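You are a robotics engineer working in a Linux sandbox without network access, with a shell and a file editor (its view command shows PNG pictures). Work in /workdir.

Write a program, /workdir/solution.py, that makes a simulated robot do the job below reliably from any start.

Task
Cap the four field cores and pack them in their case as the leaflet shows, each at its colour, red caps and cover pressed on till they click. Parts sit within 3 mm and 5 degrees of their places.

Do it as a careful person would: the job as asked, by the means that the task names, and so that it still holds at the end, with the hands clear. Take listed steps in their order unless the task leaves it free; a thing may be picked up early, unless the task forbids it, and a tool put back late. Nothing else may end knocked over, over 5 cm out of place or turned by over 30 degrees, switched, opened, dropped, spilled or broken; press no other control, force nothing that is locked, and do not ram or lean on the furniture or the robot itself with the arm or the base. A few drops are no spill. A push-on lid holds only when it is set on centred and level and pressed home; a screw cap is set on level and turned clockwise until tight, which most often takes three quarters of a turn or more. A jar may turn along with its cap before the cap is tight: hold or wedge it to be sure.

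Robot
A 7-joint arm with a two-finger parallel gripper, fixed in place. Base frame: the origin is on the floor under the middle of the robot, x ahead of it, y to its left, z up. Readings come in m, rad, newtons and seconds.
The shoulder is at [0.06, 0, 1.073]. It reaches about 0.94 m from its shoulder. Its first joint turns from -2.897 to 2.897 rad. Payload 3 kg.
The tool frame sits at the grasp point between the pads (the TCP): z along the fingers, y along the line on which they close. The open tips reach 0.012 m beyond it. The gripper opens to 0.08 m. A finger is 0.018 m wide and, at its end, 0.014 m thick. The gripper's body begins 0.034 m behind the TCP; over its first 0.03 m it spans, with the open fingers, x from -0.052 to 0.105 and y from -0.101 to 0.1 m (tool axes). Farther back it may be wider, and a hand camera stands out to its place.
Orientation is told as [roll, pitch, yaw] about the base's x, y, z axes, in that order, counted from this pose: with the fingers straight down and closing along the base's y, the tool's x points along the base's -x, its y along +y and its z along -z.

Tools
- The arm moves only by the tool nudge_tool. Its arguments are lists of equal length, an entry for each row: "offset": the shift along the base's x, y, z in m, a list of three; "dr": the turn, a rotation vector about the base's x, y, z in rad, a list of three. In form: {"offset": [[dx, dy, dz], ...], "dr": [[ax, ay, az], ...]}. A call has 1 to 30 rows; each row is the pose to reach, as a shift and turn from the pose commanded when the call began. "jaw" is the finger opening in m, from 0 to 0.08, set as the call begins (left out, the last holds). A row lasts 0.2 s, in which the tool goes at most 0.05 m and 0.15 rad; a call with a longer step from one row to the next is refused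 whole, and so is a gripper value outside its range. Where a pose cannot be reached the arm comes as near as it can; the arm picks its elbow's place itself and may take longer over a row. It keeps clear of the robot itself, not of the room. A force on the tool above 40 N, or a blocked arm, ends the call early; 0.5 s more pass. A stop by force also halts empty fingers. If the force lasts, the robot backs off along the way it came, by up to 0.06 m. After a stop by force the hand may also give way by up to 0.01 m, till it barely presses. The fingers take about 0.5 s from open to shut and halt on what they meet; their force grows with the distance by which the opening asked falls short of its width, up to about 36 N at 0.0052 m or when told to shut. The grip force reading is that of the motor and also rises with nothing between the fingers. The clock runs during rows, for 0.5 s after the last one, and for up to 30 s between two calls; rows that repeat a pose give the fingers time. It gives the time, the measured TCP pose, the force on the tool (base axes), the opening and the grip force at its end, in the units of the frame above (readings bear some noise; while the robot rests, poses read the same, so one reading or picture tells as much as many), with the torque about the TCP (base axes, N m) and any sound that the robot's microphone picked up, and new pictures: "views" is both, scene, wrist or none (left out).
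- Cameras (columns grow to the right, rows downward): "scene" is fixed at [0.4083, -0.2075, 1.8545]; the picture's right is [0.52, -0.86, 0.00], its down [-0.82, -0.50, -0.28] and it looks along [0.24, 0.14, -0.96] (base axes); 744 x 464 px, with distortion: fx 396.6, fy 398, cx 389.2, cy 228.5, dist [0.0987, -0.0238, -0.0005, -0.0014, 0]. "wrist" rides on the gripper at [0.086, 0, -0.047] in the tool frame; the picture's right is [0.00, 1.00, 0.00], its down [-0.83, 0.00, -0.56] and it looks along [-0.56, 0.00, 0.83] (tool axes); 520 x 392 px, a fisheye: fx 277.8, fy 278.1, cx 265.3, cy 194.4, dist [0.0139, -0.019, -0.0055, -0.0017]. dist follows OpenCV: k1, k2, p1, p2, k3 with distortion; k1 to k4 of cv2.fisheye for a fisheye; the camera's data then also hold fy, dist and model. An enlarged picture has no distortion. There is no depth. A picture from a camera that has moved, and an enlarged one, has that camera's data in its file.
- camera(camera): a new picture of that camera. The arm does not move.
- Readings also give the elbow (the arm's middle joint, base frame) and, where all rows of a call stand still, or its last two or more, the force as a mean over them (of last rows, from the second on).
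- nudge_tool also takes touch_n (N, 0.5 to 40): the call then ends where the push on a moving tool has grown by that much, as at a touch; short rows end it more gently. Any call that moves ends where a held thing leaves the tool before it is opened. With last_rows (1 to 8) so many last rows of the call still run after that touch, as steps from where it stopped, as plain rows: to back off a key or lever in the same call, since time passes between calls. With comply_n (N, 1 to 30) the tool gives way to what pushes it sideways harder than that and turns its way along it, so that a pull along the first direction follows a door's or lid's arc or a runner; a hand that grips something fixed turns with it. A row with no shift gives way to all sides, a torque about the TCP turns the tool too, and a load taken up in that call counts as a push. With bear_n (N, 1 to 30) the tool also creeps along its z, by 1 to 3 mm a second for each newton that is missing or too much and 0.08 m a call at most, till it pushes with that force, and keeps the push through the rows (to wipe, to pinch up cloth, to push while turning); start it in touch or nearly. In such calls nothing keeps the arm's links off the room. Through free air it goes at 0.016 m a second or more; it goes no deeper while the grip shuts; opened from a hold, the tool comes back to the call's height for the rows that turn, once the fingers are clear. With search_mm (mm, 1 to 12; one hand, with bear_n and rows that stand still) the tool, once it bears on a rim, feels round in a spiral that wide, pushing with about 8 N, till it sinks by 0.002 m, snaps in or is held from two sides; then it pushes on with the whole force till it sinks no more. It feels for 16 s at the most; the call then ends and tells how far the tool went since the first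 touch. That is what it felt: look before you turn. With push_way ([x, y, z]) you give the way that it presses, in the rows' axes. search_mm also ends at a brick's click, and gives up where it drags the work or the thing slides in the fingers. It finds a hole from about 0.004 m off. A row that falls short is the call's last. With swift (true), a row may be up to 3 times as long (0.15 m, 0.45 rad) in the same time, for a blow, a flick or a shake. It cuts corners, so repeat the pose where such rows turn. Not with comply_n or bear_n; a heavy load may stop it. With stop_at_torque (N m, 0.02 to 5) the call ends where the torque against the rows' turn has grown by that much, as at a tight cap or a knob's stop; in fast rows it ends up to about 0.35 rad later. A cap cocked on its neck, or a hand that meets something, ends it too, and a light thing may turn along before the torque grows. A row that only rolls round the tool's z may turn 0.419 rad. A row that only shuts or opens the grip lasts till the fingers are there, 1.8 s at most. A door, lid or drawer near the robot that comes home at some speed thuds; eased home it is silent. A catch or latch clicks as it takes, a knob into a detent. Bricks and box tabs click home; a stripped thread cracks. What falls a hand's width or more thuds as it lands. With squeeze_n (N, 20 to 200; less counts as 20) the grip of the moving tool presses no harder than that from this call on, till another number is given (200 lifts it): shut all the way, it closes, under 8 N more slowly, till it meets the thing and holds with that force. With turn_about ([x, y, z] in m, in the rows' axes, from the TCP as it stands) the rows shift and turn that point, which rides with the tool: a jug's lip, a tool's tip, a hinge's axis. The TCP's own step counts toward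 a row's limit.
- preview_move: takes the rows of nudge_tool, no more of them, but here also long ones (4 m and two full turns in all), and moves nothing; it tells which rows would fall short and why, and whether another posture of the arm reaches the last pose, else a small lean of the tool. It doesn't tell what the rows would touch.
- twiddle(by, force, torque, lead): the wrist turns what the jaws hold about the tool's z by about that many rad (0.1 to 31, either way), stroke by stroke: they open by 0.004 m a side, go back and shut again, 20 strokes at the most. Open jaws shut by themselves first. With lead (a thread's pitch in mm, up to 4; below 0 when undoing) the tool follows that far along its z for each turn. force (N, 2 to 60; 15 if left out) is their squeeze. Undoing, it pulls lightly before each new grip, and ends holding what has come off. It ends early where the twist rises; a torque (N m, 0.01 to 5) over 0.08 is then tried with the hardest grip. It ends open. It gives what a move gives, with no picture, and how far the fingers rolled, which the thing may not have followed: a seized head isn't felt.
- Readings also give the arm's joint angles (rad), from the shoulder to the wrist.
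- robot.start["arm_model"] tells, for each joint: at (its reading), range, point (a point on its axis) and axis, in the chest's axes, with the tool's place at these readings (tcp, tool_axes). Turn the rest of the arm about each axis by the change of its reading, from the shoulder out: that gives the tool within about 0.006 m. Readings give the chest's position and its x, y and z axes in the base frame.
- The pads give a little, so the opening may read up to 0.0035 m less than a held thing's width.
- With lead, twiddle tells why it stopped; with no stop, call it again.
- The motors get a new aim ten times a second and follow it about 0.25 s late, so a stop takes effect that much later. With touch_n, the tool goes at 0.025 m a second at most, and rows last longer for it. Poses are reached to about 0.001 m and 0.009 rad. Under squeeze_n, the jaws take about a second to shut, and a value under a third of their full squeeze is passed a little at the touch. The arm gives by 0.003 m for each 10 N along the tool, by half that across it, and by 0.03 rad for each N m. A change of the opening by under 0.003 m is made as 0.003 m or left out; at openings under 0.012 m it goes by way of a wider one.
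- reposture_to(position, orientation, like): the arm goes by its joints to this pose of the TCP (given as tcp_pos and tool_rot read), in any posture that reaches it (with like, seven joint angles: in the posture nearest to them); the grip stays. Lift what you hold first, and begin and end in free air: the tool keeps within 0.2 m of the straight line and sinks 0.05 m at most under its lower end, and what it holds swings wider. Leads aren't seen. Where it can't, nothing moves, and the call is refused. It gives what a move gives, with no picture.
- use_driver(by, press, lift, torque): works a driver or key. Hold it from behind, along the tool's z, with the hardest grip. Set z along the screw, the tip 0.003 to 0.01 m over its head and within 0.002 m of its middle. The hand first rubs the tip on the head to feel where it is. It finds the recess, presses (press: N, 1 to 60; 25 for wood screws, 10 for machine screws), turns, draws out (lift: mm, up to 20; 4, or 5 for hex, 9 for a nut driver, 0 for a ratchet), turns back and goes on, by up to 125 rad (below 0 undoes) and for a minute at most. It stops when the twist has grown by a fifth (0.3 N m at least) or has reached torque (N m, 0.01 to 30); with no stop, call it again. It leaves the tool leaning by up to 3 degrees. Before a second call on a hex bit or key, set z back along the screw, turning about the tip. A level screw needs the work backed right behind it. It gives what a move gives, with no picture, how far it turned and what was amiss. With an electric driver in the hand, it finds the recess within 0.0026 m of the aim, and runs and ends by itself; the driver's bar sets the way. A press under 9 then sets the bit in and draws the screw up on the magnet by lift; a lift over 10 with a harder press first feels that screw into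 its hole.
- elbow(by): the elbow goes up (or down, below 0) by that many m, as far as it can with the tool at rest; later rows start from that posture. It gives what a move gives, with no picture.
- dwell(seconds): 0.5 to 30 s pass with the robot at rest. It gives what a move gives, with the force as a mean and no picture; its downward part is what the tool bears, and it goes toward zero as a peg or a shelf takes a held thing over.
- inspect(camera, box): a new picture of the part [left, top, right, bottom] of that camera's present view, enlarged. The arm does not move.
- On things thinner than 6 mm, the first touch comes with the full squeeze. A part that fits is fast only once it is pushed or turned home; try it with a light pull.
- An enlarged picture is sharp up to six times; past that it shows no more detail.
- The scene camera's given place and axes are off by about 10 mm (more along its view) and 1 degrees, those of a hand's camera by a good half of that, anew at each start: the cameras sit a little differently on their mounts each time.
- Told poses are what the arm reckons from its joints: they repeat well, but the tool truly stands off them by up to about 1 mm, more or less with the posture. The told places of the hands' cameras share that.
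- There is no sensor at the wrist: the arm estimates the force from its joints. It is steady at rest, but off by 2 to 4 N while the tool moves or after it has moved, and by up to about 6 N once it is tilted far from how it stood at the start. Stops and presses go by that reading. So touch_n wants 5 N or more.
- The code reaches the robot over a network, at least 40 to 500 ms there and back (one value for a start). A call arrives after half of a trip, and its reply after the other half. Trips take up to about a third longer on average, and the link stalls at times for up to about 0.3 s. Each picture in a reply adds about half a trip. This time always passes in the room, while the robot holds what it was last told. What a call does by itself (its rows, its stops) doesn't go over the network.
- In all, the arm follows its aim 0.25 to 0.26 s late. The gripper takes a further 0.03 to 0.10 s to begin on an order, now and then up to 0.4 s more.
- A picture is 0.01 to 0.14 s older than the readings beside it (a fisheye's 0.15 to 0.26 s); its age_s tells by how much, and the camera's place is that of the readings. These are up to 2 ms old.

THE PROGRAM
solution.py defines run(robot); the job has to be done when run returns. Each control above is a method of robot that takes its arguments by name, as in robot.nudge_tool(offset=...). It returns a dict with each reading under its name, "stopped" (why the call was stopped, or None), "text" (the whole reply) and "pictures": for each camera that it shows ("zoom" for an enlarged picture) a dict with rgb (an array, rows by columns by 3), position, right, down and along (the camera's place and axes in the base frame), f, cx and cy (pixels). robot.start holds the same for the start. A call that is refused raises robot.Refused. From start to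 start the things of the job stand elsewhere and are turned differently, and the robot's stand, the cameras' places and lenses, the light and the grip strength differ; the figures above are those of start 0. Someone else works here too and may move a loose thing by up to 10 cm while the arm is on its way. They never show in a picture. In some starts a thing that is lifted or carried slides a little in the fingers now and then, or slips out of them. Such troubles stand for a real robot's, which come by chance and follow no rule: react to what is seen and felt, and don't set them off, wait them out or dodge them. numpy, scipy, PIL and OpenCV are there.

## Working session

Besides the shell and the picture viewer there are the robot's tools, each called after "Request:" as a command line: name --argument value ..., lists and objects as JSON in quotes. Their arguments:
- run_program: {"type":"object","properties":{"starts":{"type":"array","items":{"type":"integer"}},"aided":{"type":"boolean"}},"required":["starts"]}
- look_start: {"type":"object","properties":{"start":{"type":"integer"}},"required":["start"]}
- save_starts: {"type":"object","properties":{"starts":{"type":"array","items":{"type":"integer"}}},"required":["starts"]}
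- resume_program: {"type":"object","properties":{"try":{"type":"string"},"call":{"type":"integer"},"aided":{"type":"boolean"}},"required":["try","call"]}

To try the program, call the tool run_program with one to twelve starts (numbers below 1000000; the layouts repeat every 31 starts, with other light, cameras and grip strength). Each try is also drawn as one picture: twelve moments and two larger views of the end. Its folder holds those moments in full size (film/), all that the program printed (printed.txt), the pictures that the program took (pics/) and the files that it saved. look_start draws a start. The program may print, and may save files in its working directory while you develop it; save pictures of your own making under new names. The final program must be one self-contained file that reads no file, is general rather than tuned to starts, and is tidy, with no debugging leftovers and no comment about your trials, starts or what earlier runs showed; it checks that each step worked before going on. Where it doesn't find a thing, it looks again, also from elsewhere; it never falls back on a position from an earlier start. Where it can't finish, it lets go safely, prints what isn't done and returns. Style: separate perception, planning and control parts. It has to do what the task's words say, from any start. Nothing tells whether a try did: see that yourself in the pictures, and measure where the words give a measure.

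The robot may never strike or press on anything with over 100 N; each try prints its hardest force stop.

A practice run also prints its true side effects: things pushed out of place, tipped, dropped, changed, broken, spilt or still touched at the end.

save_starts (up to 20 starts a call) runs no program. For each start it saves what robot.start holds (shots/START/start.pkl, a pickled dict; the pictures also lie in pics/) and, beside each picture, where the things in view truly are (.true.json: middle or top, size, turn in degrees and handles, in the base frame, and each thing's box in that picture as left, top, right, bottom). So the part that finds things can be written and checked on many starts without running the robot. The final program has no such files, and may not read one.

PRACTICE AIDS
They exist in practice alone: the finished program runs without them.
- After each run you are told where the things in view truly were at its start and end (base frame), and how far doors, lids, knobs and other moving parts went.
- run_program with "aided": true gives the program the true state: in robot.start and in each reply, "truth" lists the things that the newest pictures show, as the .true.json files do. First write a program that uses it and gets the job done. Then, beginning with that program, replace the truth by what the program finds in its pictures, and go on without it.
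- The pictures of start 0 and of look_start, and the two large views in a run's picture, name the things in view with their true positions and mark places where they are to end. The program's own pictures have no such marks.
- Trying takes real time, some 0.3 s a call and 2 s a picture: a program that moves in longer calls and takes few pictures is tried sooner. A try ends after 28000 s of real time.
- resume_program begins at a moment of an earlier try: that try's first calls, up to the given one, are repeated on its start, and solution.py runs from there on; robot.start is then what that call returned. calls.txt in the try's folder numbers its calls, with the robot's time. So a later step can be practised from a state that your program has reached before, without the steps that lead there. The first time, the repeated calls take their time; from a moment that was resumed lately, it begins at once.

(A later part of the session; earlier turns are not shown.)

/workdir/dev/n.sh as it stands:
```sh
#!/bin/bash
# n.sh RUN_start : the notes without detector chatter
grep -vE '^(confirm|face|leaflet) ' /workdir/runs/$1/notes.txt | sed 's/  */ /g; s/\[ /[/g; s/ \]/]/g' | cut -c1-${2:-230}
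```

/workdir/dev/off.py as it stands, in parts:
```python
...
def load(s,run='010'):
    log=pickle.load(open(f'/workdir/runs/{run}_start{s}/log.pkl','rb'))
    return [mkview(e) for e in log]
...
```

Request:
run_program --starts '[62,63,64,65,66,67,68,69]' --aided true

```text
start 62: the program ran to its end; ended at 1039 s after 447 calls; force stops 0; side effects: none; picture: runs/019_start62/film.png
truly, at the start (base frame, m): foot cap middle [0.636, 0.27, 0.748], turned 54.0 degrees; field core middle [0.493, 0.338, 0.765], turned 28.0 degrees; foot cap middle [0.591, 0.377, 0.748], turned 29.0 degrees; field core middle [0.535, -0.21, 0.765], turned -133.0 degrees; foot cap middle [0.791, 0.239, 0.748], turned -110.0 degrees; field core middle [0.498, -0.364, 0.765], turned -119.0 degrees; foot cap middle [0.876, 0.332, 0.748], turned -29.0 degrees; field core middle [0.536, 0.227, 0.765], turned 66.0 degrees; top cap middle [0.633, -0.245, 0.746], turned 30.0 degrees; top cap middle [0.647, -0.424, 0.746], turned -52.0 degrees; top cap middle [0.813, -0.242, 0.746], turned -81.0 degrees; top cap middle [0.79, -0.386, 0.746], turned 70.0 degrees; case cover middle [0.779, 0.001, 0.786], turned -91.0 degrees; core case middle [0.649, -0.02, 0.752], turned -90.0 degrees
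truly, at the end (base frame, m): foot cap middle [0.658, -0.133, 0.764], turned -29.0 degrees; field core middle [0.493, 0.338, 0.765], turned 28.0 degrees; foot cap middle [0.657, -0.056, 0.764], turned 69.0 degrees; field core middle [0.535, -0.21, 0.765], turned -133.0 degrees; foot cap middle [0.518, -0.055, 0.748], turned -6.0 degrees; field core middle [0.498, -0.364, 0.765], turned -119.0 degrees; foot cap middle [0.876, 0.332, 0.748], turned -29.0 degrees; field core middle [0.536, 0.227, 0.765], turned 66.0 degrees; top cap middle [0.633, -0.245, 0.746], turned 30.0 degrees; top cap middle [0.647, -0.424, 0.746], turned -52.0 degrees; top cap middle [0.813, -0.242, 0.746], turned -81.0 degrees; top cap middle [0.79, -0.386, 0.746], turned 70.0 degrees; case cover middle [0.779, 0.001, 0.786], turned -91.0 degrees; core case middle [0.652, -0.018, 0.752], turned -91.0 degrees
Trying again: a foot cap slipped out of the fingers.
   foot cap [38  0 44] -> ([39, 0, 1], 0) 
Trying again: a foot cap does not go home.
Trying again: a cover is not where it was.
Trying again: a foot cap does not go home.
Trying again: a foot cap does not go home.
Trying again: a foot cap does not go home.
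Trying again: a foot cap does not go home.
Trying again: a foot cap does not go home.
Trying again: a foot cap does not go home.
Trying again: a foot cap does not go home.
Stopped: a foot cap does not go home. Not done: foot cap 3, foot cap 2, foot cap 1, core 4, core 3, core 2, core 1, label check, red cap 4, red cap 3, red cap 2, red cap 1, last label check, case check, cover.

start 63: the program ran to its end; ended at 2611 s after 806 calls; force stops 0; side effects: none; picture: runs/019_start63/film.png
truly, at the start (base frame, m): foot cap middle [0.212, 0.436, 0.748], turned -151.0 degrees; field core middle [0.093, 0.512, 0.765], turned -28.0 degrees; foot cap middle [0.158, 0.588, 0.748], turned 38.0 degrees; field core middle [0.408, 0.179, 0.765], turned -111.0 degrees; foot cap middle [0.327, 0.582, 0.748], turned -128.0 degrees; field core middle [0.509, 0.098, 0.765], turned -172.0 degrees; foot cap middle [0.276, 0.702, 0.748], turned 104.0 degrees; field core middle [0.255, 0.341, 0.765], turned -95.0 degrees; top cap middle [0.577, 0.167, 0.746], turned 53.0 degrees; top cap middle [0.791, 0.081, 0.746], turned -77.0 degrees; top cap middle [0.647, 0.217, 0.746], turned 41.0 degrees; top cap middle [0.65, 0.098, 0.746], turned 121.0 degrees; case cover middle [0.55, 0.423, 0.786], turned -43.0 degrees; core case middle [0.438, 0.339, 0.752], turned -45.0 degrees
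truly, at the end (base frame, m): foot cap middle [0.522, 0.263, 0.764], turned -90.0 degrees; field core middle [0.093, 0.512, 0.765], turned -28.0 degrees; foot cap middle [0.469, 0.317, 0.764], turned -13.0 degrees; field core middle [0.291, 0.277, 0.765], turned -68.0 degrees; foot cap middle [0.416, 0.37, 0.764], turned 15.0 degrees; field core middle [0.469, 0.317, 0.784], turned -46.0 degrees; foot cap middle [0.361, 0.423, 0.764], turned 82.0 degrees; field core middle [0.522, 0.263, 0.784], turned -45.0 degrees; top cap middle [0.577, 0.167, 0.746], turned 53.0 degrees; top cap middle [0.791, 0.081, 0.746], turned -77.0 degrees; top cap middle [0.647, 0.217, 0.746], turned 41.0 degrees; top cap middle [0.65, 0.098, 0.746], turned 121.0 degrees; case cover middle [0.55, 0.423, 0.786], turned -43.0 degrees
Trying again: a foot cap slipped out of the fingers.
   foot cap [ 51 -76  61] -> ([53, -89, -7], 19) held
   foot cap  -> ([10, -110, -16], 0) 
Trying again: a foot cap slipped out of the fingers.
   foot cap [ 32 -24  61] -> ([34, -20, 8], 0) held
   foot cap  -> ([34, -106, -16], 0) 
Trying again: a foot cap slipped out of the fingers.
   foot cap [-140   13   71] -> ([-140, 13, 8], 0) held
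   foot cap  -> ([-236, 3, -16], 0) 
Trying again: a foot cap slipped out of the fingers.
   foot cap [-158   -2   60] -> ([-185, -2, -4], 26) held
   foot cap  -> ([-237, -12, -16], 0) 
Trying again: a core slipped out of the fingers.
   core [-37 -29  79] -> ([-60, -153, 1], 180) 
Trying again: no fitting core is to be seen.
   core  -> ([-60, -153, 1], 180) 
Trying again: no fitting core is to be seen.
   core  -> ([-60, -153, 1], 180) 
Trying again: no fitting core is to be seen.
   core  -> ([-60, -153, 1], 180) 
Trying again: no fitting core is to be seen.
   core  -> ([-60, -153, 1], 180) 
Trying again: no fitting core is to be seen.
Stopped: a core is astray. Not done: core 2, core 1, label check, red cap 4, red cap 3, red cap 2, red cap 1, last label check, case check, cover.

start 64: the program ran to its end; ended at 356 s after 158 calls; force stops 0; side effects: none; picture: runs/019_start64/film.png
truly, at the start (base frame, m): foot cap middle [0.305, 0.44, 0.748], turned 2.0 degrees; field core middle [0.189, 0.431, 0.765], turned -144.0 degrees; foot cap middle [0.262, 0.673, 0.748], turned -168.0 degrees; field core middle [0.466, 0.124, 0.765], turned -175.0 degrees; foot cap middle [0.443, 0.538, 0.748], turned 131.0 degrees; field core middle [0.597, 0.032, 0.765], turned 172.0 degrees; foot cap middle [0.36, 0.609, 0.748], turned -27.0 degrees; field core middle [0.269, 0.331, 0.765], turned -20.0 degrees; top cap middle [0.691, 0.09, 0.746], turned 115.0 degrees; top cap middle [0.74, -0.03, 0.746], turned -64.0 degrees; top cap middle [0.756, 0.203, 0.746], turned 15.0 degrees; top cap middle [0.843, 0.148, 0.746], turned 153.0 degrees; case cover middle [0.608, 0.368, 0.786], turned -45.0 degrees; core case middle [0.508, 0.268,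 0.752], turned -45.0 degrees; leaflet middle [0.691, 0.515, 0.873], turned -46.0 degrees
truly, at the end (base frame, m): field core middle [0.189, 0.431, 0.765], turned -144.0 degrees; foot cap middle [0.262, 0.673, 0.748], turned -168.0 degrees; field core middle [0.466, 0.124, 0.765], turned -175.0 degrees; foot cap middle [0.539, 0.246, 0.764], turned 67.0 degrees; field core middle [0.597, 0.032, 0.765], turned 172.0 degrees; foot cap middle [0.36, 0.609, 0.748], turned -27.0 degrees; field core middle [0.269, 0.331, 0.765], turned -20.0 degrees; top cap middle [0.74, -0.03, 0.746], turned -64.0 degrees; top cap middle [0.756, 0.203, 0.746], turned 15.0 degrees; top cap middle [0.843, 0.148, 0.746], turned 153.0 degrees; case cover middle [0.608, 0.368, 0.786], turned -45.0 degrees; leaflet middle [0.691, 0.515, 0.873], turned -46.0 degrees; core case middle [0.508, 0.268, 0.752], turned -45.0 degrees
Trying again: a foot cap slipped out of the fingers.
   foot cap [ 86 -28  60] -> ([91, -25, 8], 0) held
   foot cap  -> ([-26, -120, -16], 0) 
Trying again: a foot cap slipped out of the fingers.
   foot cap [ 30 -18  60] -> ([30, -18, 8], 0) held
   foot cap  -> ([-12, -125, -16], 0) 
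Stopped: row 1 steps farther than a row can; nothing moved. Not done: foot cap 2, foot cap 1, core 4, core 3, core 2, core 1, label check, red cap 4, red cap 3, red cap 2, red cap 1, last label check, case check, cover.

start 65: the program ran to its end; ended at 1180 s after 508 calls; force stops 0; side effects: none; picture: runs/019_start65/film.png
truly, at the start (base frame, m): foot cap middle [0.301, 0.607, 0.748], turned 146.0 degrees; field core middle [0.141, 0.57, 0.765], turned -161.0 degrees; foot cap middle [0.095, 0.676, 0.748], turned -32.0 degrees; field core middle [0.465, 0.284, 0.765], turned 162.0 degrees; foot cap middle [0.435, 0.726, 0.748], turned 149.0 degrees; field core middle [0.609, 0.119, 0.765], turned -103.0 degrees; foot cap middle [0.275, 0.718, 0.748], turned -2.0 degrees; field core middle [0.284, 0.449, 0.765], turned -149.0 degrees; top cap middle [0.635, 0.289, 0.746], turned 47.0 degrees; top cap middle [0.729, 0.189, 0.746], turned -142.0 degrees; top cap middle [0.75, 0.318, 0.746], turned 24.0 degrees; top cap middle [0.853, 0.356, 0.746], turned 10.0 degrees; case cover middle [0.606, 0.516, 0.786], turned -42.0 degrees; core case middle [0.473, 0.445, 0.752], turned -45.0 degrees
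truly, at the end (base frame, m): foot cap middle [0.56, 0.371, 0.764], turned 82.0 degrees; field core middle [0.141, 0.57, 0.765], turned -161.0 degrees; foot cap middle [0.507, 0.426, 0.764], turned -49.0 degrees; field core middle [0.465, 0.284, 0.765], turned 162.0 degrees; foot cap middle [0.361, 0.388, 0.748], turned -174.0 degrees; field core middle [0.609, 0.119, 0.765], turned -103.0 degrees; foot cap middle [0.453, 0.481, 0.764], turned 22.0 degrees; field core middle [0.284, 0.449, 0.765], turned -149.0 degrees; top cap middle [0.635, 0.289, 0.746], turned 47.0 degrees; top cap middle [0.729, 0.189, 0.746], turned -142.0 degrees; top cap middle [0.75, 0.318, 0.746], turned 24.0 degrees; top cap middle [0.853, 0.356, 0.746], turned 10.0 degrees; case cover middle [0.606, 0.516, 0.786], turned -42.0 degrees; core case middle [0.476, 0.45, 0.752], turned -46.0 degrees
Trying again: a foot cap slipped out of the fingers.
   foot cap [ 85 -34  60] -> ([85, -34, 7], 0) held
   foot cap  -> ([10, -131, -17], 0) 
Trying again: a foot cap slipped out of the fingers.
   foot cap [-38   0  56] -> ([-38, 0, -1], 0) 
Trying again: a foot cap does not go home.
Trying again: a foot cap does not go home.
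Trying again: a foot cap does not go home.
Trying again: a foot cap does not go home.
Trying again: a foot cap does not go home.
Trying again: a foot cap does not go home.
Trying again: a foot cap does not go home.
Trying again: a foot cap does not go home.
Stopped: a foot cap does not go home. Not done: foot cap 2, foot cap 1, core 4, core 3, core 2, core 1, label check, red cap 4, red cap 3, red cap 2, red cap 1, last label check, case check, cover.

start 66: the program ran to its end; ended at 775 s after 284 calls; force stops 0; side effects: none; picture: runs/019_start66/film.png
truly, at the start (base frame, m): foot cap middle [0.338, 0.417, 0.748], turned -54.0 degrees; field core middle [0.177, 0.594, 0.765], turned -36.0 degrees; foot cap middle [0.242, 0.649, 0.748], turned -32.0 degrees; field core middle [0.614, 0.182, 0.765], turned 70.0 degrees; foot cap middle [0.392, 0.625, 0.748], turned -18.0 degrees; field core middle [0.676, 0.088, 0.765], turned 99.0 degrees; foot cap middle [0.285, 0.751, 0.748], turned 133.0 degrees; field core middle [0.26, 0.496, 0.765], turned -6.0 degrees; top cap middle [0.711, 0.204, 0.746], turned 53.0 degrees; top cap middle [0.778, 0.059, 0.746], turned 20.0 degrees; top cap middle [0.72, 0.313, 0.746], turned -130.0 degrees; top cap middle [0.865, 0.212, 0.746], turned 80.0 degrees; case cover middle [0.621, 0.521, 0.786], turned -43.0 degrees; core case middle [0.508, 0.409, 0.752], turned -45.0 degrees
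truly, at the end (base frame, m): foot cap middle [0.593, 0.333, 0.764], turned -106.0 degrees; field core middle [0.177, 0.594, 0.765], turned -36.0 degrees; foot cap middle [0.539, 0.387, 0.764], turned 20.0 degrees; field core middle [0.442, 0.3, 0.765], turned -77.0 degrees; foot cap middle [0.485, 0.44, 0.764], turned -10.0 degrees; field core middle [0.539, 0.387, 0.784], turned -45.0 degrees; foot cap middle [0.432, 0.495, 0.764], turned 125.0 degrees; field core middle [0.593, 0.333, 0.784], turned -46.0 degrees; top cap middle [0.711, 0.204, 0.746], turned 53.0 degrees; top cap middle [0.778, 0.059, 0.746], turned 20.0 degrees; top cap middle [0.72, 0.313, 0.746], turned -130.0 degrees; top cap middle [0.865, 0.212, 0.746], turned 80.0 degrees; case cover middle [0.621, 0.521, 0.786], turned -43.0 degrees; core case middle [0.508, 0.409, 0.752], turned -45.0 degrees
Trying again: a core slipped out of the fingers.
   core [101 -61  79] -> ([235, -91, 0], 0) 
Trying again: a core slipped out of the fingers.
   core [-36 -14  79] -> ([-35, -12, 33], 0) held
Trying again: a core slipped out of the fingers.
   core  -> ([51, -133, 2], 90) held
   core  -> ([51, -133, 2], 90) 
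Stopped: row 1 steps farther than a row can; nothing moved. Not done: core 2, core 1, label check, red cap 4, red cap 3, red cap 2, red cap 1, last label check, case check, cover.

start 67: the program ran to its end; ended at 800 s after 262 calls; force stops 0; side effects: none; picture: runs/019_start67/film.png
truly, at the start (base frame, m): foot cap middle [0.203, 0.577, 0.748], turned -65.0 degrees; field core middle [0.033, 0.65, 0.765], turned -26.0 degrees; foot cap middle [0.173, 0.676, 0.748], turned -41.0 degrees; field core middle [0.423, 0.246, 0.765], turned -103.0 degrees; foot cap middle [0.325, 0.781, 0.748], turned 36.0 degrees; field core middle [0.515, 0.156, 0.765], turned -140.0 degrees; foot cap middle [0.078, 0.762, 0.748], turned 149.0 degrees; field core middle [0.172, 0.487, 0.765], turned 46.0 degrees; top cap middle [0.541, 0.269, 0.746], turned 66.0 degrees; top cap middle [0.63, 0.17, 0.746], turned 32.0 degrees; top cap middle [0.63, 0.433, 0.746], turned 36.0 degrees; top cap middle [0.738, 0.332, 0.746], turned 65.0 degrees; case cover middle [0.455, 0.605, 0.786], turned -40.0 degrees; core case middle [0.402, 0.445, 0.752], turned -45.0 degrees
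truly, at the end (base frame, m): foot cap middle [0.488, 0.368, 0.764], turned -120.0 degrees; field core middle [0.033, 0.65, 0.765], turned -26.0 degrees; foot cap middle [0.434, 0.422, 0.764], turned -32.0 degrees; field core middle [0.423, 0.246, 0.765], turned -103.0 degrees; foot cap middle [0.325, 0.53, 0.764], turned 88.0 degrees; field core middle [0.515, 0.156, 0.765], turned -140.0 degrees; foot cap middle [0.38, 0.476, 0.764], turned 165.0 degrees; field core middle [0.384, 0.291, 0.767], turned -45.0 degrees; top cap middle [0.541, 0.269, 0.746], turned 66.0 degrees; top cap middle [0.63, 0.17, 0.746], turned 32.0 degrees; top cap middle [0.63, 0.433, 0.746], turned 36.0 degrees; top cap middle [0.738, 0.332, 0.746], turned 65.0 degrees; case cover middle [0.47, 0.575, 0.786], turned -40.0 degrees; core case middle [0.402, 0.445, 0.752], turned -45.0 degrees
Trying again: a foot cap slipped out of the fingers.
   foot cap [111 -20  61] -> ([113, -17, 7], 0) held
   foot cap  -> ([60, -134, -17], 0) 
Trying again: a foot cap is not where it was.
Trying again: a foot cap is not where it was.
Trying again: a core slipped out of the fingers.
   core [ 96 -77  79] -> ([97, -128, 2], 90) 
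Trying again: there is no room to pick up a core.
   core  -> ([97, -128, 2], 90) 
Trying again: there is no room to pick up a core.
   core  -> ([97, -128, 2], 90) 
Trying again: there is no room to pick up a core.
   core  -> ([97, -128, 2], 90) 
Trying again: there is no room to pick up a core.
   core  -> ([97, -128, 2], 90) 
Trying again: there is no room to pick up a core.
Stopped: a core is astray. Not done: core 4, core 3, core 2, core 1, label check, red cap 4, red cap 3, red cap 2, red cap 1, last label check, case check, cover.

start 68: the program ran to its end; ended at 1106 s after 406 calls; force stops 0; side effects: none; picture: runs/019_start68/film.png
truly, at the start (base frame, m): foot cap middle [0.279, 0.664, 0.748], turned -30.0 degrees; field core middle [0.112, 0.651, 0.765], turned 43.0 degrees; foot cap middle [0.198, 0.705, 0.748], turned 44.0 degrees; field core middle [0.537, 0.214, 0.765], turned -18.0 degrees; foot cap middle [0.434, 0.712, 0.748], turned -4.0 degrees; field core middle [0.639, 0.143, 0.765], turned 139.0 degrees; foot cap middle [0.26, 0.8, 0.748], turned 40.0 degrees; field core middle [0.198, 0.561, 0.765], turned 44.0 degrees; top cap middle [0.622, 0.263, 0.746], turned 52.0 degrees; top cap middle [0.735, 0.081, 0.746], turned 142.0 degrees; top cap middle [0.732, 0.28, 0.746], turned -177.0 degrees; top cap middle [0.878, 0.317, 0.746], turned -139.0 degrees; case cover middle [0.597, 0.524, 0.786], turned -50.0 degrees; core case middle [0.473, 0.445, 0.752], turned -45.0 degrees
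truly, at the end (base frame, m): foot cap middle [0.559, 0.369, 0.764], turned -132.0 degrees; field core middle [0.397, 0.53, 0.784], turned -45.0 degrees; foot cap middle [0.504, 0.423, 0.764], turned -24.0 degrees; field core middle [0.451, 0.476, 0.784], turned -45.0 degrees; foot cap middle [0.451, 0.476, 0.764], turned 139.0 degrees; field core middle [0.504, 0.422, 0.784], turned -45.0 degrees; foot cap middle [0.397, 0.53, 0.764], turned -169.0 degrees; field core middle [0.558, 0.369, 0.784], turned -45.0 degrees; top cap middle [0.624, 0.292, 0.746], turned 2.0 degrees; top cap middle [0.735, 0.081, 0.746], turned 142.0 degrees; top cap middle [0.732, 0.28, 0.746], turned -177.0 degrees; top cap middle [0.878, 0.317, 0.746], turned -139.0 degrees; case cover middle [0.597, 0.524, 0.786], turned -50.0 degrees; core case middle [0.473, 0.445, 0.752], turned -45.0 degrees
Trying again: a foot cap slipped out of the fingers.
   foot cap [115 -78  61] -> ([115, -88, -7], 19) held
   foot cap  -> ([103, -119, -16], 0) 
Trying again: a foot cap slipped out of the fingers.
   foot cap [-186   13   60] -> ([-360, 51, -16], 0) 
Trying again: a core slipped out of the fingers.
   core [114   0  72] -> ([118, 4, 26], 17) held
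   core  -> ([118, -123, 1], 0) 
Trying again: a red cap slipped out of the fingers.
   red cap [163  -2  81] -> ([215, -7, -18], 180) 
Trying again: there is no room to pick up a red cap.
   red cap  -> ([215, -7, -18], 180) held
Trying again: there is no room to set down a red cap.
Trying again: there is no room to set down a red cap.
Trying again: there is no room to set down a red cap.
Trying again: there is no room to set down a red cap.
Trying again: there is no room to set down a red cap.
Trying again: there is no room to set down a red cap.
Trying again: there is no room to set down a red cap.
Stopped: there is no room to set down a red cap. Not done: red cap 4, red cap 3, red cap 2, red cap 1, last label check, case check, cover.

start 69: the program ran to its end; ended at 862 s after 303 calls; force stops 0; side effects: none; picture: runs/019_start69/film.png
truly, at the start (base frame, m): foot cap middle [0.31, 0.566, 0.748], turned -58.0 degrees; field core middle [0.156, 0.536, 0.765], turned -141.0 degrees; foot cap middle [0.208, 0.649, 0.748], turned 126.0 degrees; field core middle [0.608, 0.156, 0.765], turned 73.0 degrees; foot cap middle [0.493, 0.689, 0.748], turned -53.0 degrees; field core middle [0.684, 0.078, 0.765], turned -150.0 degrees; foot cap middle [0.369, 0.72, 0.748], turned -168.0 degrees; field core middle [0.272, 0.483, 0.765], turned -145.0 degrees; top cap middle [0.682, 0.259, 0.746], turned 52.0 degrees; top cap middle [0.741, 0.149, 0.746], turned 68.0 degrees; top cap middle [0.779, 0.284, 0.746], turned -25.0 degrees; top cap middle [0.84, 0.206, 0.746], turned -24.0 degrees; case cover middle [0.624, 0.521, 0.786], turned -45.0 degrees; core case middle [0.508, 0.409, 0.752], turned -45.0 degrees
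truly, at the end (base frame, m): foot cap middle [0.594, 0.333, 0.764], turned -125.0 degrees; field core middle [0.337, 0.584, 0.767], turned -135.0 degrees; foot cap middle [0.54, 0.387, 0.764], turned 141.0 degrees; field core middle [0.486, 0.442, 0.784], turned -44.0 degrees; foot cap middle [0.433, 0.493, 0.764], turned 89.0 degrees; field core middle [0.54, 0.387, 0.784], turned -45.0 degrees; foot cap middle [0.486, 0.441, 0.764], turned -168.0 degrees; field core middle [0.593, 0.333, 0.784], turned -44.0 degrees; top cap middle [0.682, 0.259, 0.746], turned 52.0 degrees; top cap middle [0.741, 0.149, 0.746], turned 68.0 degrees; top cap middle [0.779, 0.284, 0.746], turned -25.0 degrees; top cap middle [0.84, 0.206, 0.746], turned -24.0 degrees; case cover middle [0.624, 0.521, 0.786], turned -45.0 degrees; core case middle [0.509, 0.409, 0.752], turned -45.0 degrees; leaflet middle [0.723, 0.712, 0.873], turned -45.0 degrees
Trying again: a core slipped out of the fingers.
   core [ 39 -20  79] -> ([41, -17, 34], 0) held
   core  -> ([31, -133, 1], 0) 
Trying again: a core slipped out of the fingers.
   core [-162   -5   79] -> ([-245, -4, 3], 90) 
Trying again: there is no room to pick up a core.
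   core  -> ([-245, -4, 3], 90) 
Trying again: there is no room to pick up a core.
   core  -> ([-245, -4, 3], 90) 
Trying again: there is no room to pick up a core.
   core  -> ([-245, -4, 3], 90) 
Trying again: there is no room to pick up a core.
   core  -> ([-245, -4, 3], 90) 
Trying again: there is no room to pick up a core.
Stopped: a core is astray. Not done: core 1, label check, red cap 4, red cap 3, red cap 2, red cap 1, last label check, case check, cover.
```

```bash
cd /workdir/dev && ./n.sh 019_start62 200 | awk '/DROP/{f=1} f' | grep -vE '^(case|route|letter) ' | head -60; echo ------; ./n.sh 019_start65 200 | awk '/DROP/{f++} f>1' | grep -vE '^(case|route|letter) ' | head -50
```

```text
DROP foot cap [0.6549 -0.0573 0.8076]
#57 t109 3 {'jaw': 0.08} -> [0.6553 -0.0572 0.8078] [0.005 0. 1.616] w 0.08 F [-1. -1. 1.] 
#58 t110 4 {'jaw': 0.08} -> [0.6553 -0.0571 0.8078] [0.005 0. 1.616] w 0.08 F [-1. -0. 0.] 
SETBACK a foot cap slipped out of the fingers
SETBACK a foot cap is astray
best look [0.6967 -0.0065 0.8803 0. -0. -1.7916] 0.02
#59 t112 4 {} -> [0.6551 -0.0575 0.8806] [0.005 0.002 1.616] w 0.08 F [1. -2. -2.] 
#60 t116 19 {} -> [0.6768 -0.0305 0.8805] [0. 0.002 -0.163] w 0.08 F [-0. -1. -1.] 
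#61 t120 19 {} -> [0.6972 -0.007 0.8801] [-0.003 0. -1.791] w 0.08 F [1. -1. 0.] 
#62 camera pic 16 
best look [0.5937 -0.0547 0.8803 0. 0. -0.0416] 0.02
#63 t125 20 {} -> [0.5937 -0.055 0.8803] [0. -0.003 -0.037] w 0.08 F [3. 0. -0.] 
#64 camera pic 17 
best look [0.6841 -0.1117 0.8803 -0. -0. 2.0584] 0.02
#65 t132 24 {} -> [0.6843 -0.1113 0.8805] [-0.004 -0.005 2.056] w 0.08 F [-1. 0. -2.] 
#66 camera pic 18 
fallen foot cap [0.6565 -0.0576 0.7635] [0.083 0.0012 0.9966] 0.5494 253 0.7427
best look [0.6057 0.0509 0.9503 0. 0. -1.1416] 0.02
#67 t138 4 {} -> [0.6837 -0.1115 0.9503] [-0.004 -0.005 2.056] w 0.08 F [-2. -1. -1.] 
#68 t142 18 {} -> [0.6434 -0.0265 0.9498] [-0.002 0.002 0.386] w 0.08 F [0. -2. -1.] 
#69 t147 18 {} -> [0.6057 0.0513 0.9502] [-0.002 0.005 -1.14] w 0.08 F [0. 0. -2.] 
#70 camera pic 19 
best look [0.5868 -0.1547 0.9503 -0. 0. 0.9584] 0.02
#71 t153 24 {} -> [0.5867 -0.1543 0.9502] [-0.001 0. 0.958] w 0.08 F [-1. 1. -1.] 
#72 camera pic 20 
best look [0.7738 -0.0672 0.9503 -0. -0. 3.0584] 0.02
#73 t159 24 {} -> [0.7739 -0.0673 0.9504] [-0.002 -0.002 3.06] w 0.08 F [1. -0. -1.] 
#74 camera pic 21 
fallen foot cap [0.6546 -0.0589 0.7682] [0.0347 0.1468 0.9886] 0.5992 247 0.7282
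best look [0.5943 -0.0486 0.8803 0. 0. -0.1416] 0.02
#75 t174 18 {} -> [0.6802 -0.0569 0.95] [-0.002 -0.004 1.39] w 0.08 F [-1. 0. -1.] 
#76 t178 18 {} -> [0.5944 -0.0486 0.95] [-0.001 0. -0.141] w 0.08 F [0. -2. 0.] 
#77 t180 4 {} -> [0.5949 -0.0488 0.8804] [-0.001 0. -0.141] w 0.08 F [-2. -1. 0.] 
#78 camera pic 22 
best look [0.6785 -0.1143 0.8803 -0. -0. 1.9584] 0.02
#79 t186 24 {} -> [0.6781 -0.1142 0.88] [0. 0. 1.96] w 0.08 F [-1. -1. 1.] 
#80 camera pic 23 
best look [0.7008 -0.0101 0.8803 0. -0. -1.8748] 0.02
#81 t190 15 {} -> [0.6848 -0.084 0.8809] [0.002 0.002 0.838] w 0.08 F [0. -1. -1.] 
#82 t194 14 {} -> [0.6959 -0.0335 0.8805] [0.004 -0.002 -1.] w 0.08 F [-0. -0. -1.] 
#83 t197 14 {} -> [0.7013 -0.0102 0.8804] [0.002 0.001 -1.873] w 0.08 F [-1. -1. -2.] 
#84 camera pic 24 
fallen foot cap [0.6549 -0.0563 0.7642] [-0.0204 0.0685 0.9974] 0.5512 254 0.7497
best look [0.5078 -0.228 1.0803 -0. 0. 0.8584] 0.02
#85 t204 8 {} -> [0.7001 -0.0103 1.0806] [0.002 0.001 -1.873] w 0.08 F [-1. -0. -2.] 
#86 t208 16 {} -> [0.5941 -0.13 1.0805] [-0.002 -0.002 -0.37] w 0.08 F [-0. -1. -0.] 
#87 t212 15 {} -> [0.508 -0.2281 1.0807] [0. 0. 0.857] w 0.08 F [-1. -0. -2.] 
#88 camera pic 25 
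best look [0.7895 -0.2386 1.0803 -0. -0. 2.2084] 0.02
#89 t217 16 {} -> [0.7892 -0.2388 1.0796] [0.002 0. 2.208] w 0.08 F [-1. -0. -2.] 
#90 camera pic 26 
best look [0.5787 0.1549 1.0803 0. 0. -1.2248] 0.02
#91 t222 19 {} -> [0.68 -0.0347 1.0802] [0. -0.002 0.414] w 0.08 F [-1. -0. -1.] 
#92 t226 19 {} -> [0.579 0.1548 1.0808] [0. 0. -1.22] w 0.08 F [0. -1. -2.] 
#93 camera pic 27 
fallen foot cap [0.6557 -0.0589 0.7682] [-0.0071 0.1683 0.9857] 0.6975 238 0.6581
best look [0.6732 -0.118 0.8803 -0. -0. 1.8584] 0.02
#94 t251 18 {} -> [0.6305 0.0059 1.0804] [0.004 0. 0.456] w 0.08 F [-0. -1. -1.] 
#95 t255 17 {} -> [0.6732 -0.1181 1.0806] [0. -0.002 1.859] w 0.08 F [1. 0. -2.] 
#96 t258 8 {} -> [0.6731 -0.1181 0.8803] [0. -0.002 1.859] w 0.08 F [-0. -1. -2.] 
------
DROP foot cap [0.4522 0.4754 0.821]
#120 t245 3 {'jaw': 0.08} -> [0.4524 0.4755 0.8212] [0. -0.002 2.362] w 0.0799 F [-1. 1. -1.] 
#121 t246 4 {'jaw': 0.08} -> [0.4524 0.4755 0.8212] [0. -0.002 2.362] w 0.0799 F [-1. 1. -1.] 
SETBACK a foot cap slipped out of the fingers
SETBACK a foot cap is astray
best look [0.3911 0.4845 0.8817 0. 0. -0.1416] 0.02
#122 t248 4 {} -> [0.4524 0.476 0.8821] [0. 0. 2.36] w 0.0799 F [-0. 1. -1.] 
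#123 t254 28 {} -> [0.3912 0.4847 0.8817] [-0.004 -0.002 -0.141] w 0.0799 F [0. 0. -1.] 
#124 camera pic 28 
best look [0.4754 0.4188 0.8817 -0. -0. 1.9584] 0.02
#125 t261 24 {} -> [0.4751 0.4188 0.8817] [-0.003 0.003 1.955] w 0.0799 F [-1. 0. 0.] 
#126 camera pic 29 
best look [0.4896 0.5247 0.8817 0. -0. 4.0584] 0.02
#127 t267 24 {} -> [0.4895 0.5244 0.8818] [0. 0.002 -2.227] w 0.0799 F [0. 1. -1.] 
#128 camera pic 30 
fallen foot cap [0.4525 0.4759 0.7647] [0.0135 0.0024 0.9999] 0.5233 258 0.7378
best look [0.3743 0.3858 0.9517 -0. 0. 0.8584] 0.02
#129 t273 4 {} -> [0.4898 0.5248 0.9514] [0. 0.002 -2.227] w 0.0799 F [0. 1. -1.] 
#130 t277 18 {} -> [0.4291 0.4525 0.951] [-0.002 0.004 2.387] w 0.0799 F [0. 1. -1.] 
#131 t281 18 {} -> [0.3745 0.3856 0.9517] [0.002 -0.001 0.857] w 0.0799 F [-0. 2. -1.] 
#132 camera pic 31 
best look [0.5691 0.4541 0.9517 -0. -0. 2.9584] 0.02
#133 t288 24 {} -> [0.5688 0.4543 0.9515] [0. -0.004 2.957] w 0.0799 F [-0. 0. 0.] 
#134 camera pic 32 
best look [0.4409 0.6055 0.9517 0. 0. -0.8248] 0.02
#135 t292 14 {} -> [0.5341 0.4951 0.9514] [-0.006 0. 1.937] w 0.0799 F [0. -0. -1.] 
#136 t295 14 {} -> [0.4718 0.5692 0.952] [0.003 -0.002 0.07] w 0.0799 F [-0. 1. -1.] 
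#137 t298 14 {} -> [0.4414 0.6056 0.9514] [0. -0.002 -0.819] w 0.0799 F [0. 1. -0.] 
#138 camera pic 33 
fallen foot cap [0.451 0.4758 0.7648] [-0.1333 0.0029 0.9911] 0.6024 254 0.6728
best look [0.4685 0.4167 0.8817 -0. -0. 1.8584] 0.02
#139 t315 30 {} -> [0.4686 0.4167 0.9515] [-0.002 0.002 1.857] w 0.0799 F [-0. 2. -0.] 
#140 t317 4 {} -> [0.468 0.4172 0.8815] [0. 0.002 1.857] w 0.0799 F [-1. 1. 0.] 
#141 camera pic 34 
best look [0.4932 0.5207 0.8817 0. -0. 3.9584] 0.02
#142 t323 24 {} -> [0.4934 0.5207 0.8814] [0.003 -0.003 -2.322] w 0.0799 F [0. 0. 0.] 
#143 camera pic 35 
best look [0.391 0.4895 0.8817 0. 0. -0.2248] 0.02
#144 t328 16 {} -> [0.4637 0.5115 0.8821] [0. -0.004 2.747] w 0.0799 F [-0. 1. -1.] 
#145 t331 15 {} -> [0.4142 0.4966 0.8821] [0.002 -0.004 0.738] w 0.0799 F [0. 2. -0.] 
#146 t335 15 {} -> [0.3911 0.4898 0.8814] [0.001 0. -0.223] w 0.0799 F [0. 0. -2.] 
#147 camera pic 36 
fallen foot cap [0.4528 0.4755 0.7654] [0.0463 -0.0204 0.9987] 0.5725 255 0.7307
best look [0.6676 0.4128 1.0817 -0. -0. 2.8584] 0.02
#148 t343 8 {} -> [0.3904 0.4898 1.082] [0.001 0. -0.223] w 0.0799 F [-0. 1. -0.] 
#149 t347 18 {} -> [0.5416 0.4478 1.0816] [0.002 0.004 1.456] w 0.0799 F [-1. 2. -1.] 
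#150 t351 17 {} -> [0.6677 0.4127 1.0816] [0. 0.002 2.853] w 0.0799 F [-2. 1. -0.] 
#151 camera pic 37 
best look [0.3619 0.6931 1.0817 0. -0. 4.5584] 0.02
#152 t356 20 {} -> [0.3622 0.693 1.082] [-0.002 0. -1.728] w 0.0799 F [-1. 1. -0.] 
```

```bash
cd /workdir/dev && ./n.sh 019_start64 200 | grep -vE '^(case|letter) ' | tail -22; echo ------; ./n.sh 019_start66 200 | grep -vE '^(case|letter) ' | tail -50
```

```text
touch [-0.0002 -0. 0.0039 0.0042 -0.0016 0.0025] [-2.8 0.2 -0.5]
#145 t342 4 {'jaw': 0.0668} -> [0.5384 0.2463 0.777] [-0.004 0. 2.314] w 0.0672 F [-3. 0. -0.] 
#146 t344 4 {} -> [0.5385 0.2463 0.812] [-0.004 0. 2.314] w 0.0672 F [-2. 1. -3.] 
#147 t345 3 {'jaw': 0.08} -> [0.5384 0.2465 0.842] [-0.004 0. 2.314] w 0.08 F [-3. -0. 1.] 
#148 inspect pic 33 
seated foot cap [0.0014 -0.0002 0.] 0.95 120
grasp foot cap [0.3591 0.6088 0.7584 -0. -0. 2.3562] 0.02 False
grasp foot cap [0.3591 0.6088 0.7584 -0. -0. 2.3562] 0.02 True
route 0.02 0.842 2
#149 t348 15 {} -> [0.4292 0.4676 0.8416] [-0.002 0.003 2.341] w 0.08 F [-2. 1. 0.] 
#150 t348 7 {} -> [0.4292 0.4675 0.8418] [-0.002 0.003 2.342] w 0.08 F [-2. 1. 0.] 
#151 camera pic 34 
grasp foot cap [0.3591 0.6088 0.7584 -0. -0. 2.3562] 0.02 True
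route 0.02 0.8418 2
#152 t350 7 {} -> [0.4292 0.4675 0.8418] [-0.002 0.003 2.342] w 0.08 F [-2. 1. 0.] 
#153 t351 7 {} -> [0.4292 0.4675 0.8418] [-0.002 0.003 2.342] w 0.08 F [-2. 1. 0.] 
#154 t352 7 {'jaw': 0.0748} -> [0.4292 0.4675 0.8418] [-0.002 0.004 2.334] w 0.075 F [-0. 1. 0.] 
#155 inspect pic 35 
loose foot cap [-0.0012 0.0018 0.] 1. 88
#156 t353 24 {'touch_n': 7} -> [0.4273 0.4681 0.8408] [-0.002 0. 2.332] w 0.075 F [-1. -0. -2.] 
#157 t356 11 {} -> [0.4277 0.4682 1.0002] [-0.002 0. 2.333] w 0.075 F [-2. -1. -1.] 
cpu 72.0125
------
#255 t688 14 {} -> [0.4399 0.409 0.8989] [-0.002 0.004 -0.127] w 0.0801 F [1. -0. -2.] 
#256 t692 14 {} -> [0.4456 0.4265 0.8986] [-0.004 0.003 -1.026] w 0.0801 F [0. 0. -2.] 
#257 camera pic 65 
best look [0.3741 0.3153 0.8987 -0. 0. 0.6752] 0.02
route 0.02 0.8987 2
#258 t696 20 {} -> [0.3742 0.3158 0.8986] [0. -0.002 0.679] w 0.0801 F [1. 0. -1.] 
#259 camera pic 66 
best look [0.4797 0.3317 0.8987 -0. -0. 2.7752] 0.02
route 0.02 0.8987 2
#260 t703 24 {} -> [0.4794 0.3316 0.8987] [-0.002 0.003 2.775] w 0.0801 F [-0. 0. -1.] 
#261 camera pic 67 
fallen core [0.4528 0.2817 0.7679] [0.6915 0.722 0.0224] 0.631 1008 0.4876
votes [-0.6248]
best look [0.4784 0.3084 0.8709 0. -0. 3.9486] 0.02
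route 0.02 0.8987 2
#262 t732 14 {} -> [0.4784 0.3087 0.8989] [-0.002 0.002 -2.335] w 0.0801 F [1. 1. -1.] 
#263 t733 2 {} -> [0.4778 0.3083 0.8708] [-0.002 0.002 -2.335] w 0.0801 F [-0. -1. -1.] 
#264 camera pic 68 
votes [-0.6248 -0.7802]
votes [-0.6248 -0.7802]
votes [-0.6248 -0.7802]
votes [-0.6248 -0.7802]
pickup core [0.447 0.2753 0.7711 0.4328 -0.3378 0.7913] 0.0075 -0.0025 0.
route 0.02 0.8709 2
#265 t738 14 {} -> [0.4655 0.2939 0.8705] [-0.129 0.087 3.053] w 0.0801 F [1. -1. 0.] 
#266 t741 14 {} -> [0.4423 0.2683 0.871] [-0.242 -0.363 1.513] w 0.0801 F [-1. 2. -1.] 
#267 t744 13 {} -> [0.4322 0.2567 0.8707] [0.066 -0.541 0.777] w 0.0801 F [-1. 1. -1.] 
#268 t746 4 {} -> [0.4326 0.2573 0.8093] [0.075 -0.545 0.773] w 0.0801 F [-1. -0. -0.] 
#269 t747 4 {'jaw': 0.069} -> [0.4326 0.2572 0.8093] [0.075 -0.545 0.773] w 0.0693 F [-1. -0. -0.] 
#270 t751 13 {'touch_n': 7} -> [0.447 0.2753 0.7709] [0.075 -0.545 0.773] w 0.0693 F [-2. 0. 0.] 
#271 t753 4 {'jaw': 0.0, 'squeeze_n': 36} -> [0.447 0.2753 0.7709] [0.073 -0.546 0.773] w 0.0528 F [-2. 0. 0.] 
took [-0.0058 0. 0.0071] 0.0528
best park [0.4501 0.2985 0.7742 -0.5795 -0.8711 2.5576] 0.0069
route 0.02 0.8382 2
#272 t754 4 {} -> [0.4471 0.2752 0.8384] [0.073 -0.542 0.773] w 0.0528 F [-0. 1. -3.] 
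#273 t758 17 {} -> [0.4486 0.2876 0.838] [-0.602 0.218 1.69] w 0.0528 F [2. 0. -2.] 
#274 t761 16 {} -> [0.4493 0.2925 0.8374] [-0.44 0.81 2.093] w 0.0528 F [3. -0. -4.] 
#275 t762 6 {} -> [0.4494 0.2919 0.8317] [-0.412 0.838 2.138] w 0.0528 F [2. -0. -3.] 
#276 t764 10 {'touch_n': 5} -> [0.4493 0.2924 0.8158] [-0.412 0.838 2.136] w 0.0528 F [2. 1. -5.] 
#277 t766 4 {'jaw': 0.061} -> [0.4493 0.2924 0.8159] [-0.413 0.838 2.136] w 0.0606 F [2. 1. -2.] 
#278 t767 4 {} -> [0.4496 0.29 0.8498] [-0.417 0.829 2.134] w 0.0606 F [3. 1. -2.] 
#279 t768 3 {'jaw': 0.08} -> [0.4495 0.2899 0.8497] [-0.429 0.832 2.126] w 0.0798 F [3. 0. -2.] 
SETBACK a core is astray
best look [0.3961 0.3185 0.8987 0. 0. -0.4248] 0.02
route 0.02 0.8987 2
#280 t769 3 {} -> [0.4494 0.2886 0.8617] [-0.431 0.829 2.133] w 0.0798 F [2. 0. -2.] 
#281 t772 14 {} -> [0.4343 0.2971 0.8722] [-0.607 0.259 1.469] w 0.0798 F [2. 0. -1.] 
#282 t774 14 {} -> [0.4273 0.2984 0.8752] [-0.541 0.037 1.201] w 0.0798 F [2. -0. -2.] 
#283 t775 9 {} -> [0.4272 0.2973 0.8862] [-0.543 0.024 1.202] w 0.0798 F [2. 1. -1.] 
cpu 367.7558
```

```bash
cd /workdir/runs/019_start64 && ls && sed -n 140,160p calls.txt | cut -c1-400; cat printed.txt | tail -5; sed -n 268,286p ../019_start66/calls.txt | cut -c1-400
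```

```text
calls.txt
film
film.png
log.pkl
notes.txt
pics
printed.txt
solution.py
140 336.0 s nudge_tool
141 336.9 s nudge_tool
142 337.0 s inspect
143 338.4 s nudge_tool
144 340.6 s nudge_tool
145 342.1 s nudge_tool
146 343.5 s nudge_tool
147 344.6 s nudge_tool
148 344.7 s inspect
149 347.6 s nudge_tool
150 348.3 s nudge_tool
151 348.4 s camera
152 349.9 s nudge_tool
153 350.7 s nudge_tool
154 351.9 s nudge_tool
155 352.0 s inspect
156 353.0 s nudge_tool
157 355.8 s nudge_tool
   foot cap  -> ([-26, -120, -16], 0) 
Trying again: a foot cap slipped out of the fingers.
   foot cap [ 30 -18  60] -> ([30, -18, 8], 0) held
   foot cap  -> ([-12, -125, -16], 0) 
Stopped: row 1 steps farther than a row can; nothing moved. Not done: foot cap 2, foot cap 1, core 4, core 3, core 2, core 1, label check, red cap 4, red cap 3, red cap 2, red cap 1, last label check, case check, cover.
268 745.8 s nudge_tool
269 747.4 s nudge_tool
270 750.6 s nudge_tool
271 752.6 s nudge_tool
272 754.4 s nudge_tool
273 758.5 s nudge_tool
274 760.7 s nudge_tool
275 761.7 s nudge_tool
276 764.4 s nudge_tool
277 765.8 s nudge_tool
278 767.2 s nudge_tool
279 768.0 s nudge_tool
280 768.9 s nudge_tool
281 772.3 s nudge_tool
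282 773.7 s nudge_tool
283 774.8 s nudge_tool
```

View /workdir/runs/019_start64/film.png

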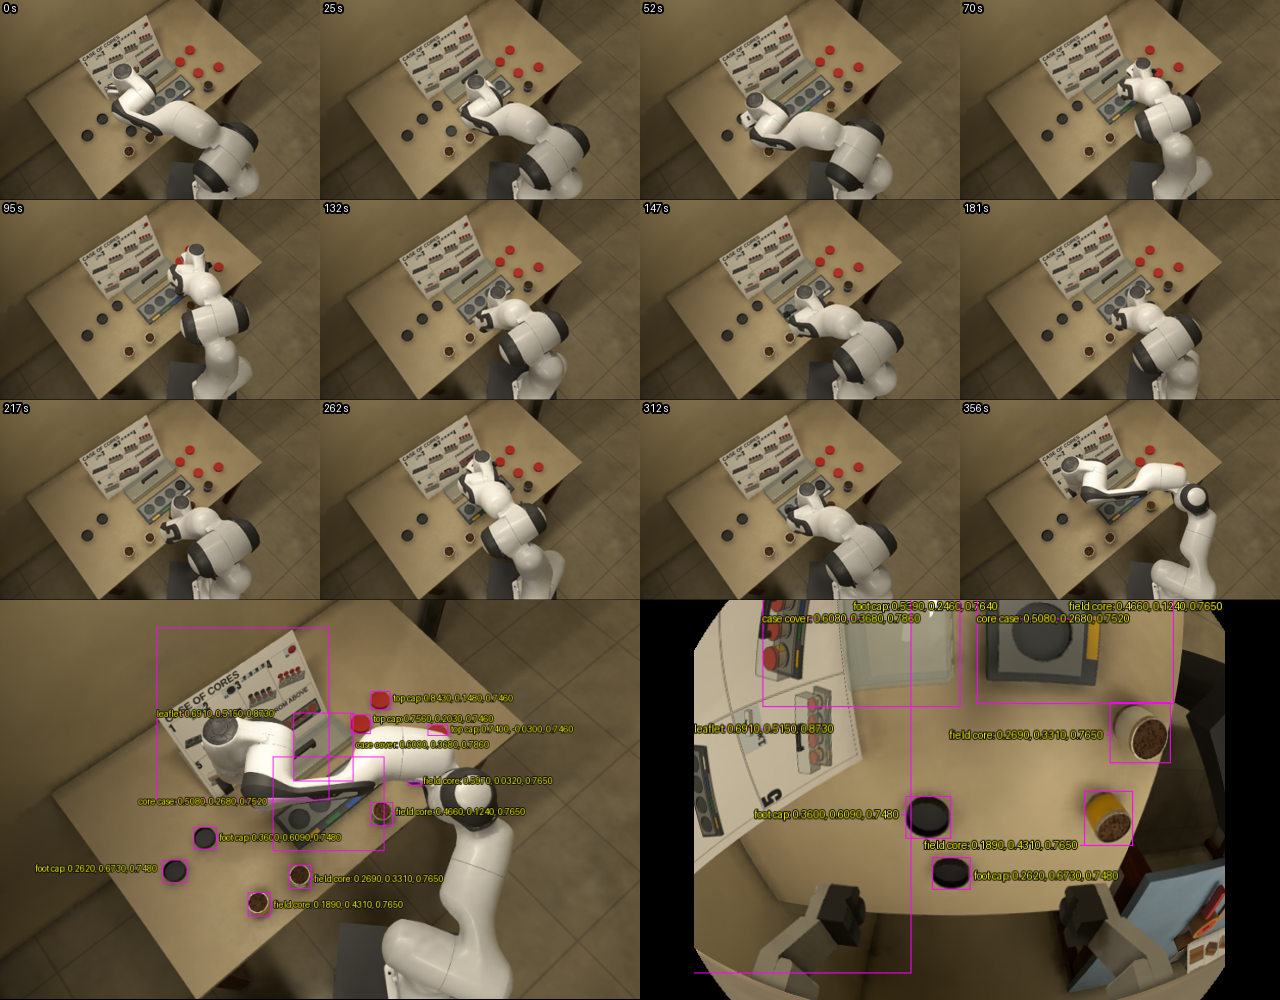

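```bash
cd /workdir && cat > solution.py <<'E'
import numpy as np
def run(robot):
    s = robot.start
    print([k for k in s]); print(s['text'][:900])
    r = robot.dwell(seconds=0.5); print(r['text'])
    r = robot.nudge_tool(offset=[[-0.012*i, 0.024*i, 0] for i in range(1, 16)], dr=[[0,0,0]]*15); print([k for k in r]); print(r['text'], r['stopped'])
    r = robot.elbow(by=0.2); print(r['text'])
    r = robot.elbow(by=0.2); print(r['text'])
    print(robot.start.get('arm_model'))
E
python3 - <<'E'
import pickle
s=pickle.load(open('/workdir/shots/0/start.pkl','rb'))
print(s['arm_model'])
print([k for k in s])
E
```

```text
{'at': [0.50824, -0.23684, 0.01169, 2.55342, 0.00384, 0.82519, 0.51644], 'range': [[-2.86234, 2.86234], [-1.72788, 1.72788], [-2.86234, 2.86234], [0.10472, 3.03687], [-2.86234, 2.86234], [-0.57596, 3.12414], [-3.64774, 2.07694]], 'point': [[0.06, 0.0, 0.0], [0.06, 0.0, 0.0], [-0.0048, -0.0361, 0.3072], [0.0648, 0.0038, 0.3265], [0.3585, 0.1712, 0.1266], [0.3585, 0.1712, 0.1266], [0.435, 0.2147, 0.0195]], 'axis': [[0.0, 0.0, 1.0], [-0.4867, 0.8736, 0.0], [-0.205, -0.1142, 0.9721], [-0.4966, 0.868, -0.0028], [0.6385, 0.3632, -0.6786], [-0.4943, 0.8693, 0.0001], [-0.0003, 0.0, -1.0]], 'slides': [False, False, False, False, False, False, False], 'tcp': [0.4349, 0.2147, -0.0805], 'tool_axes': [[-1.0, -0.0007, 0.0003], [-0.0007, 1.0, 0.0], [-0.0003, 0.0, -1.0]]}
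['stopped', 'text', 'time', 'tcp_pos', 'tool_rot', 'wrist_force', 'wrist_torque', 'width', 'gripper_force', 'joint angles', 'elbow', 'chest position', 'chest axes', 'pictures', 'arm_model']
```

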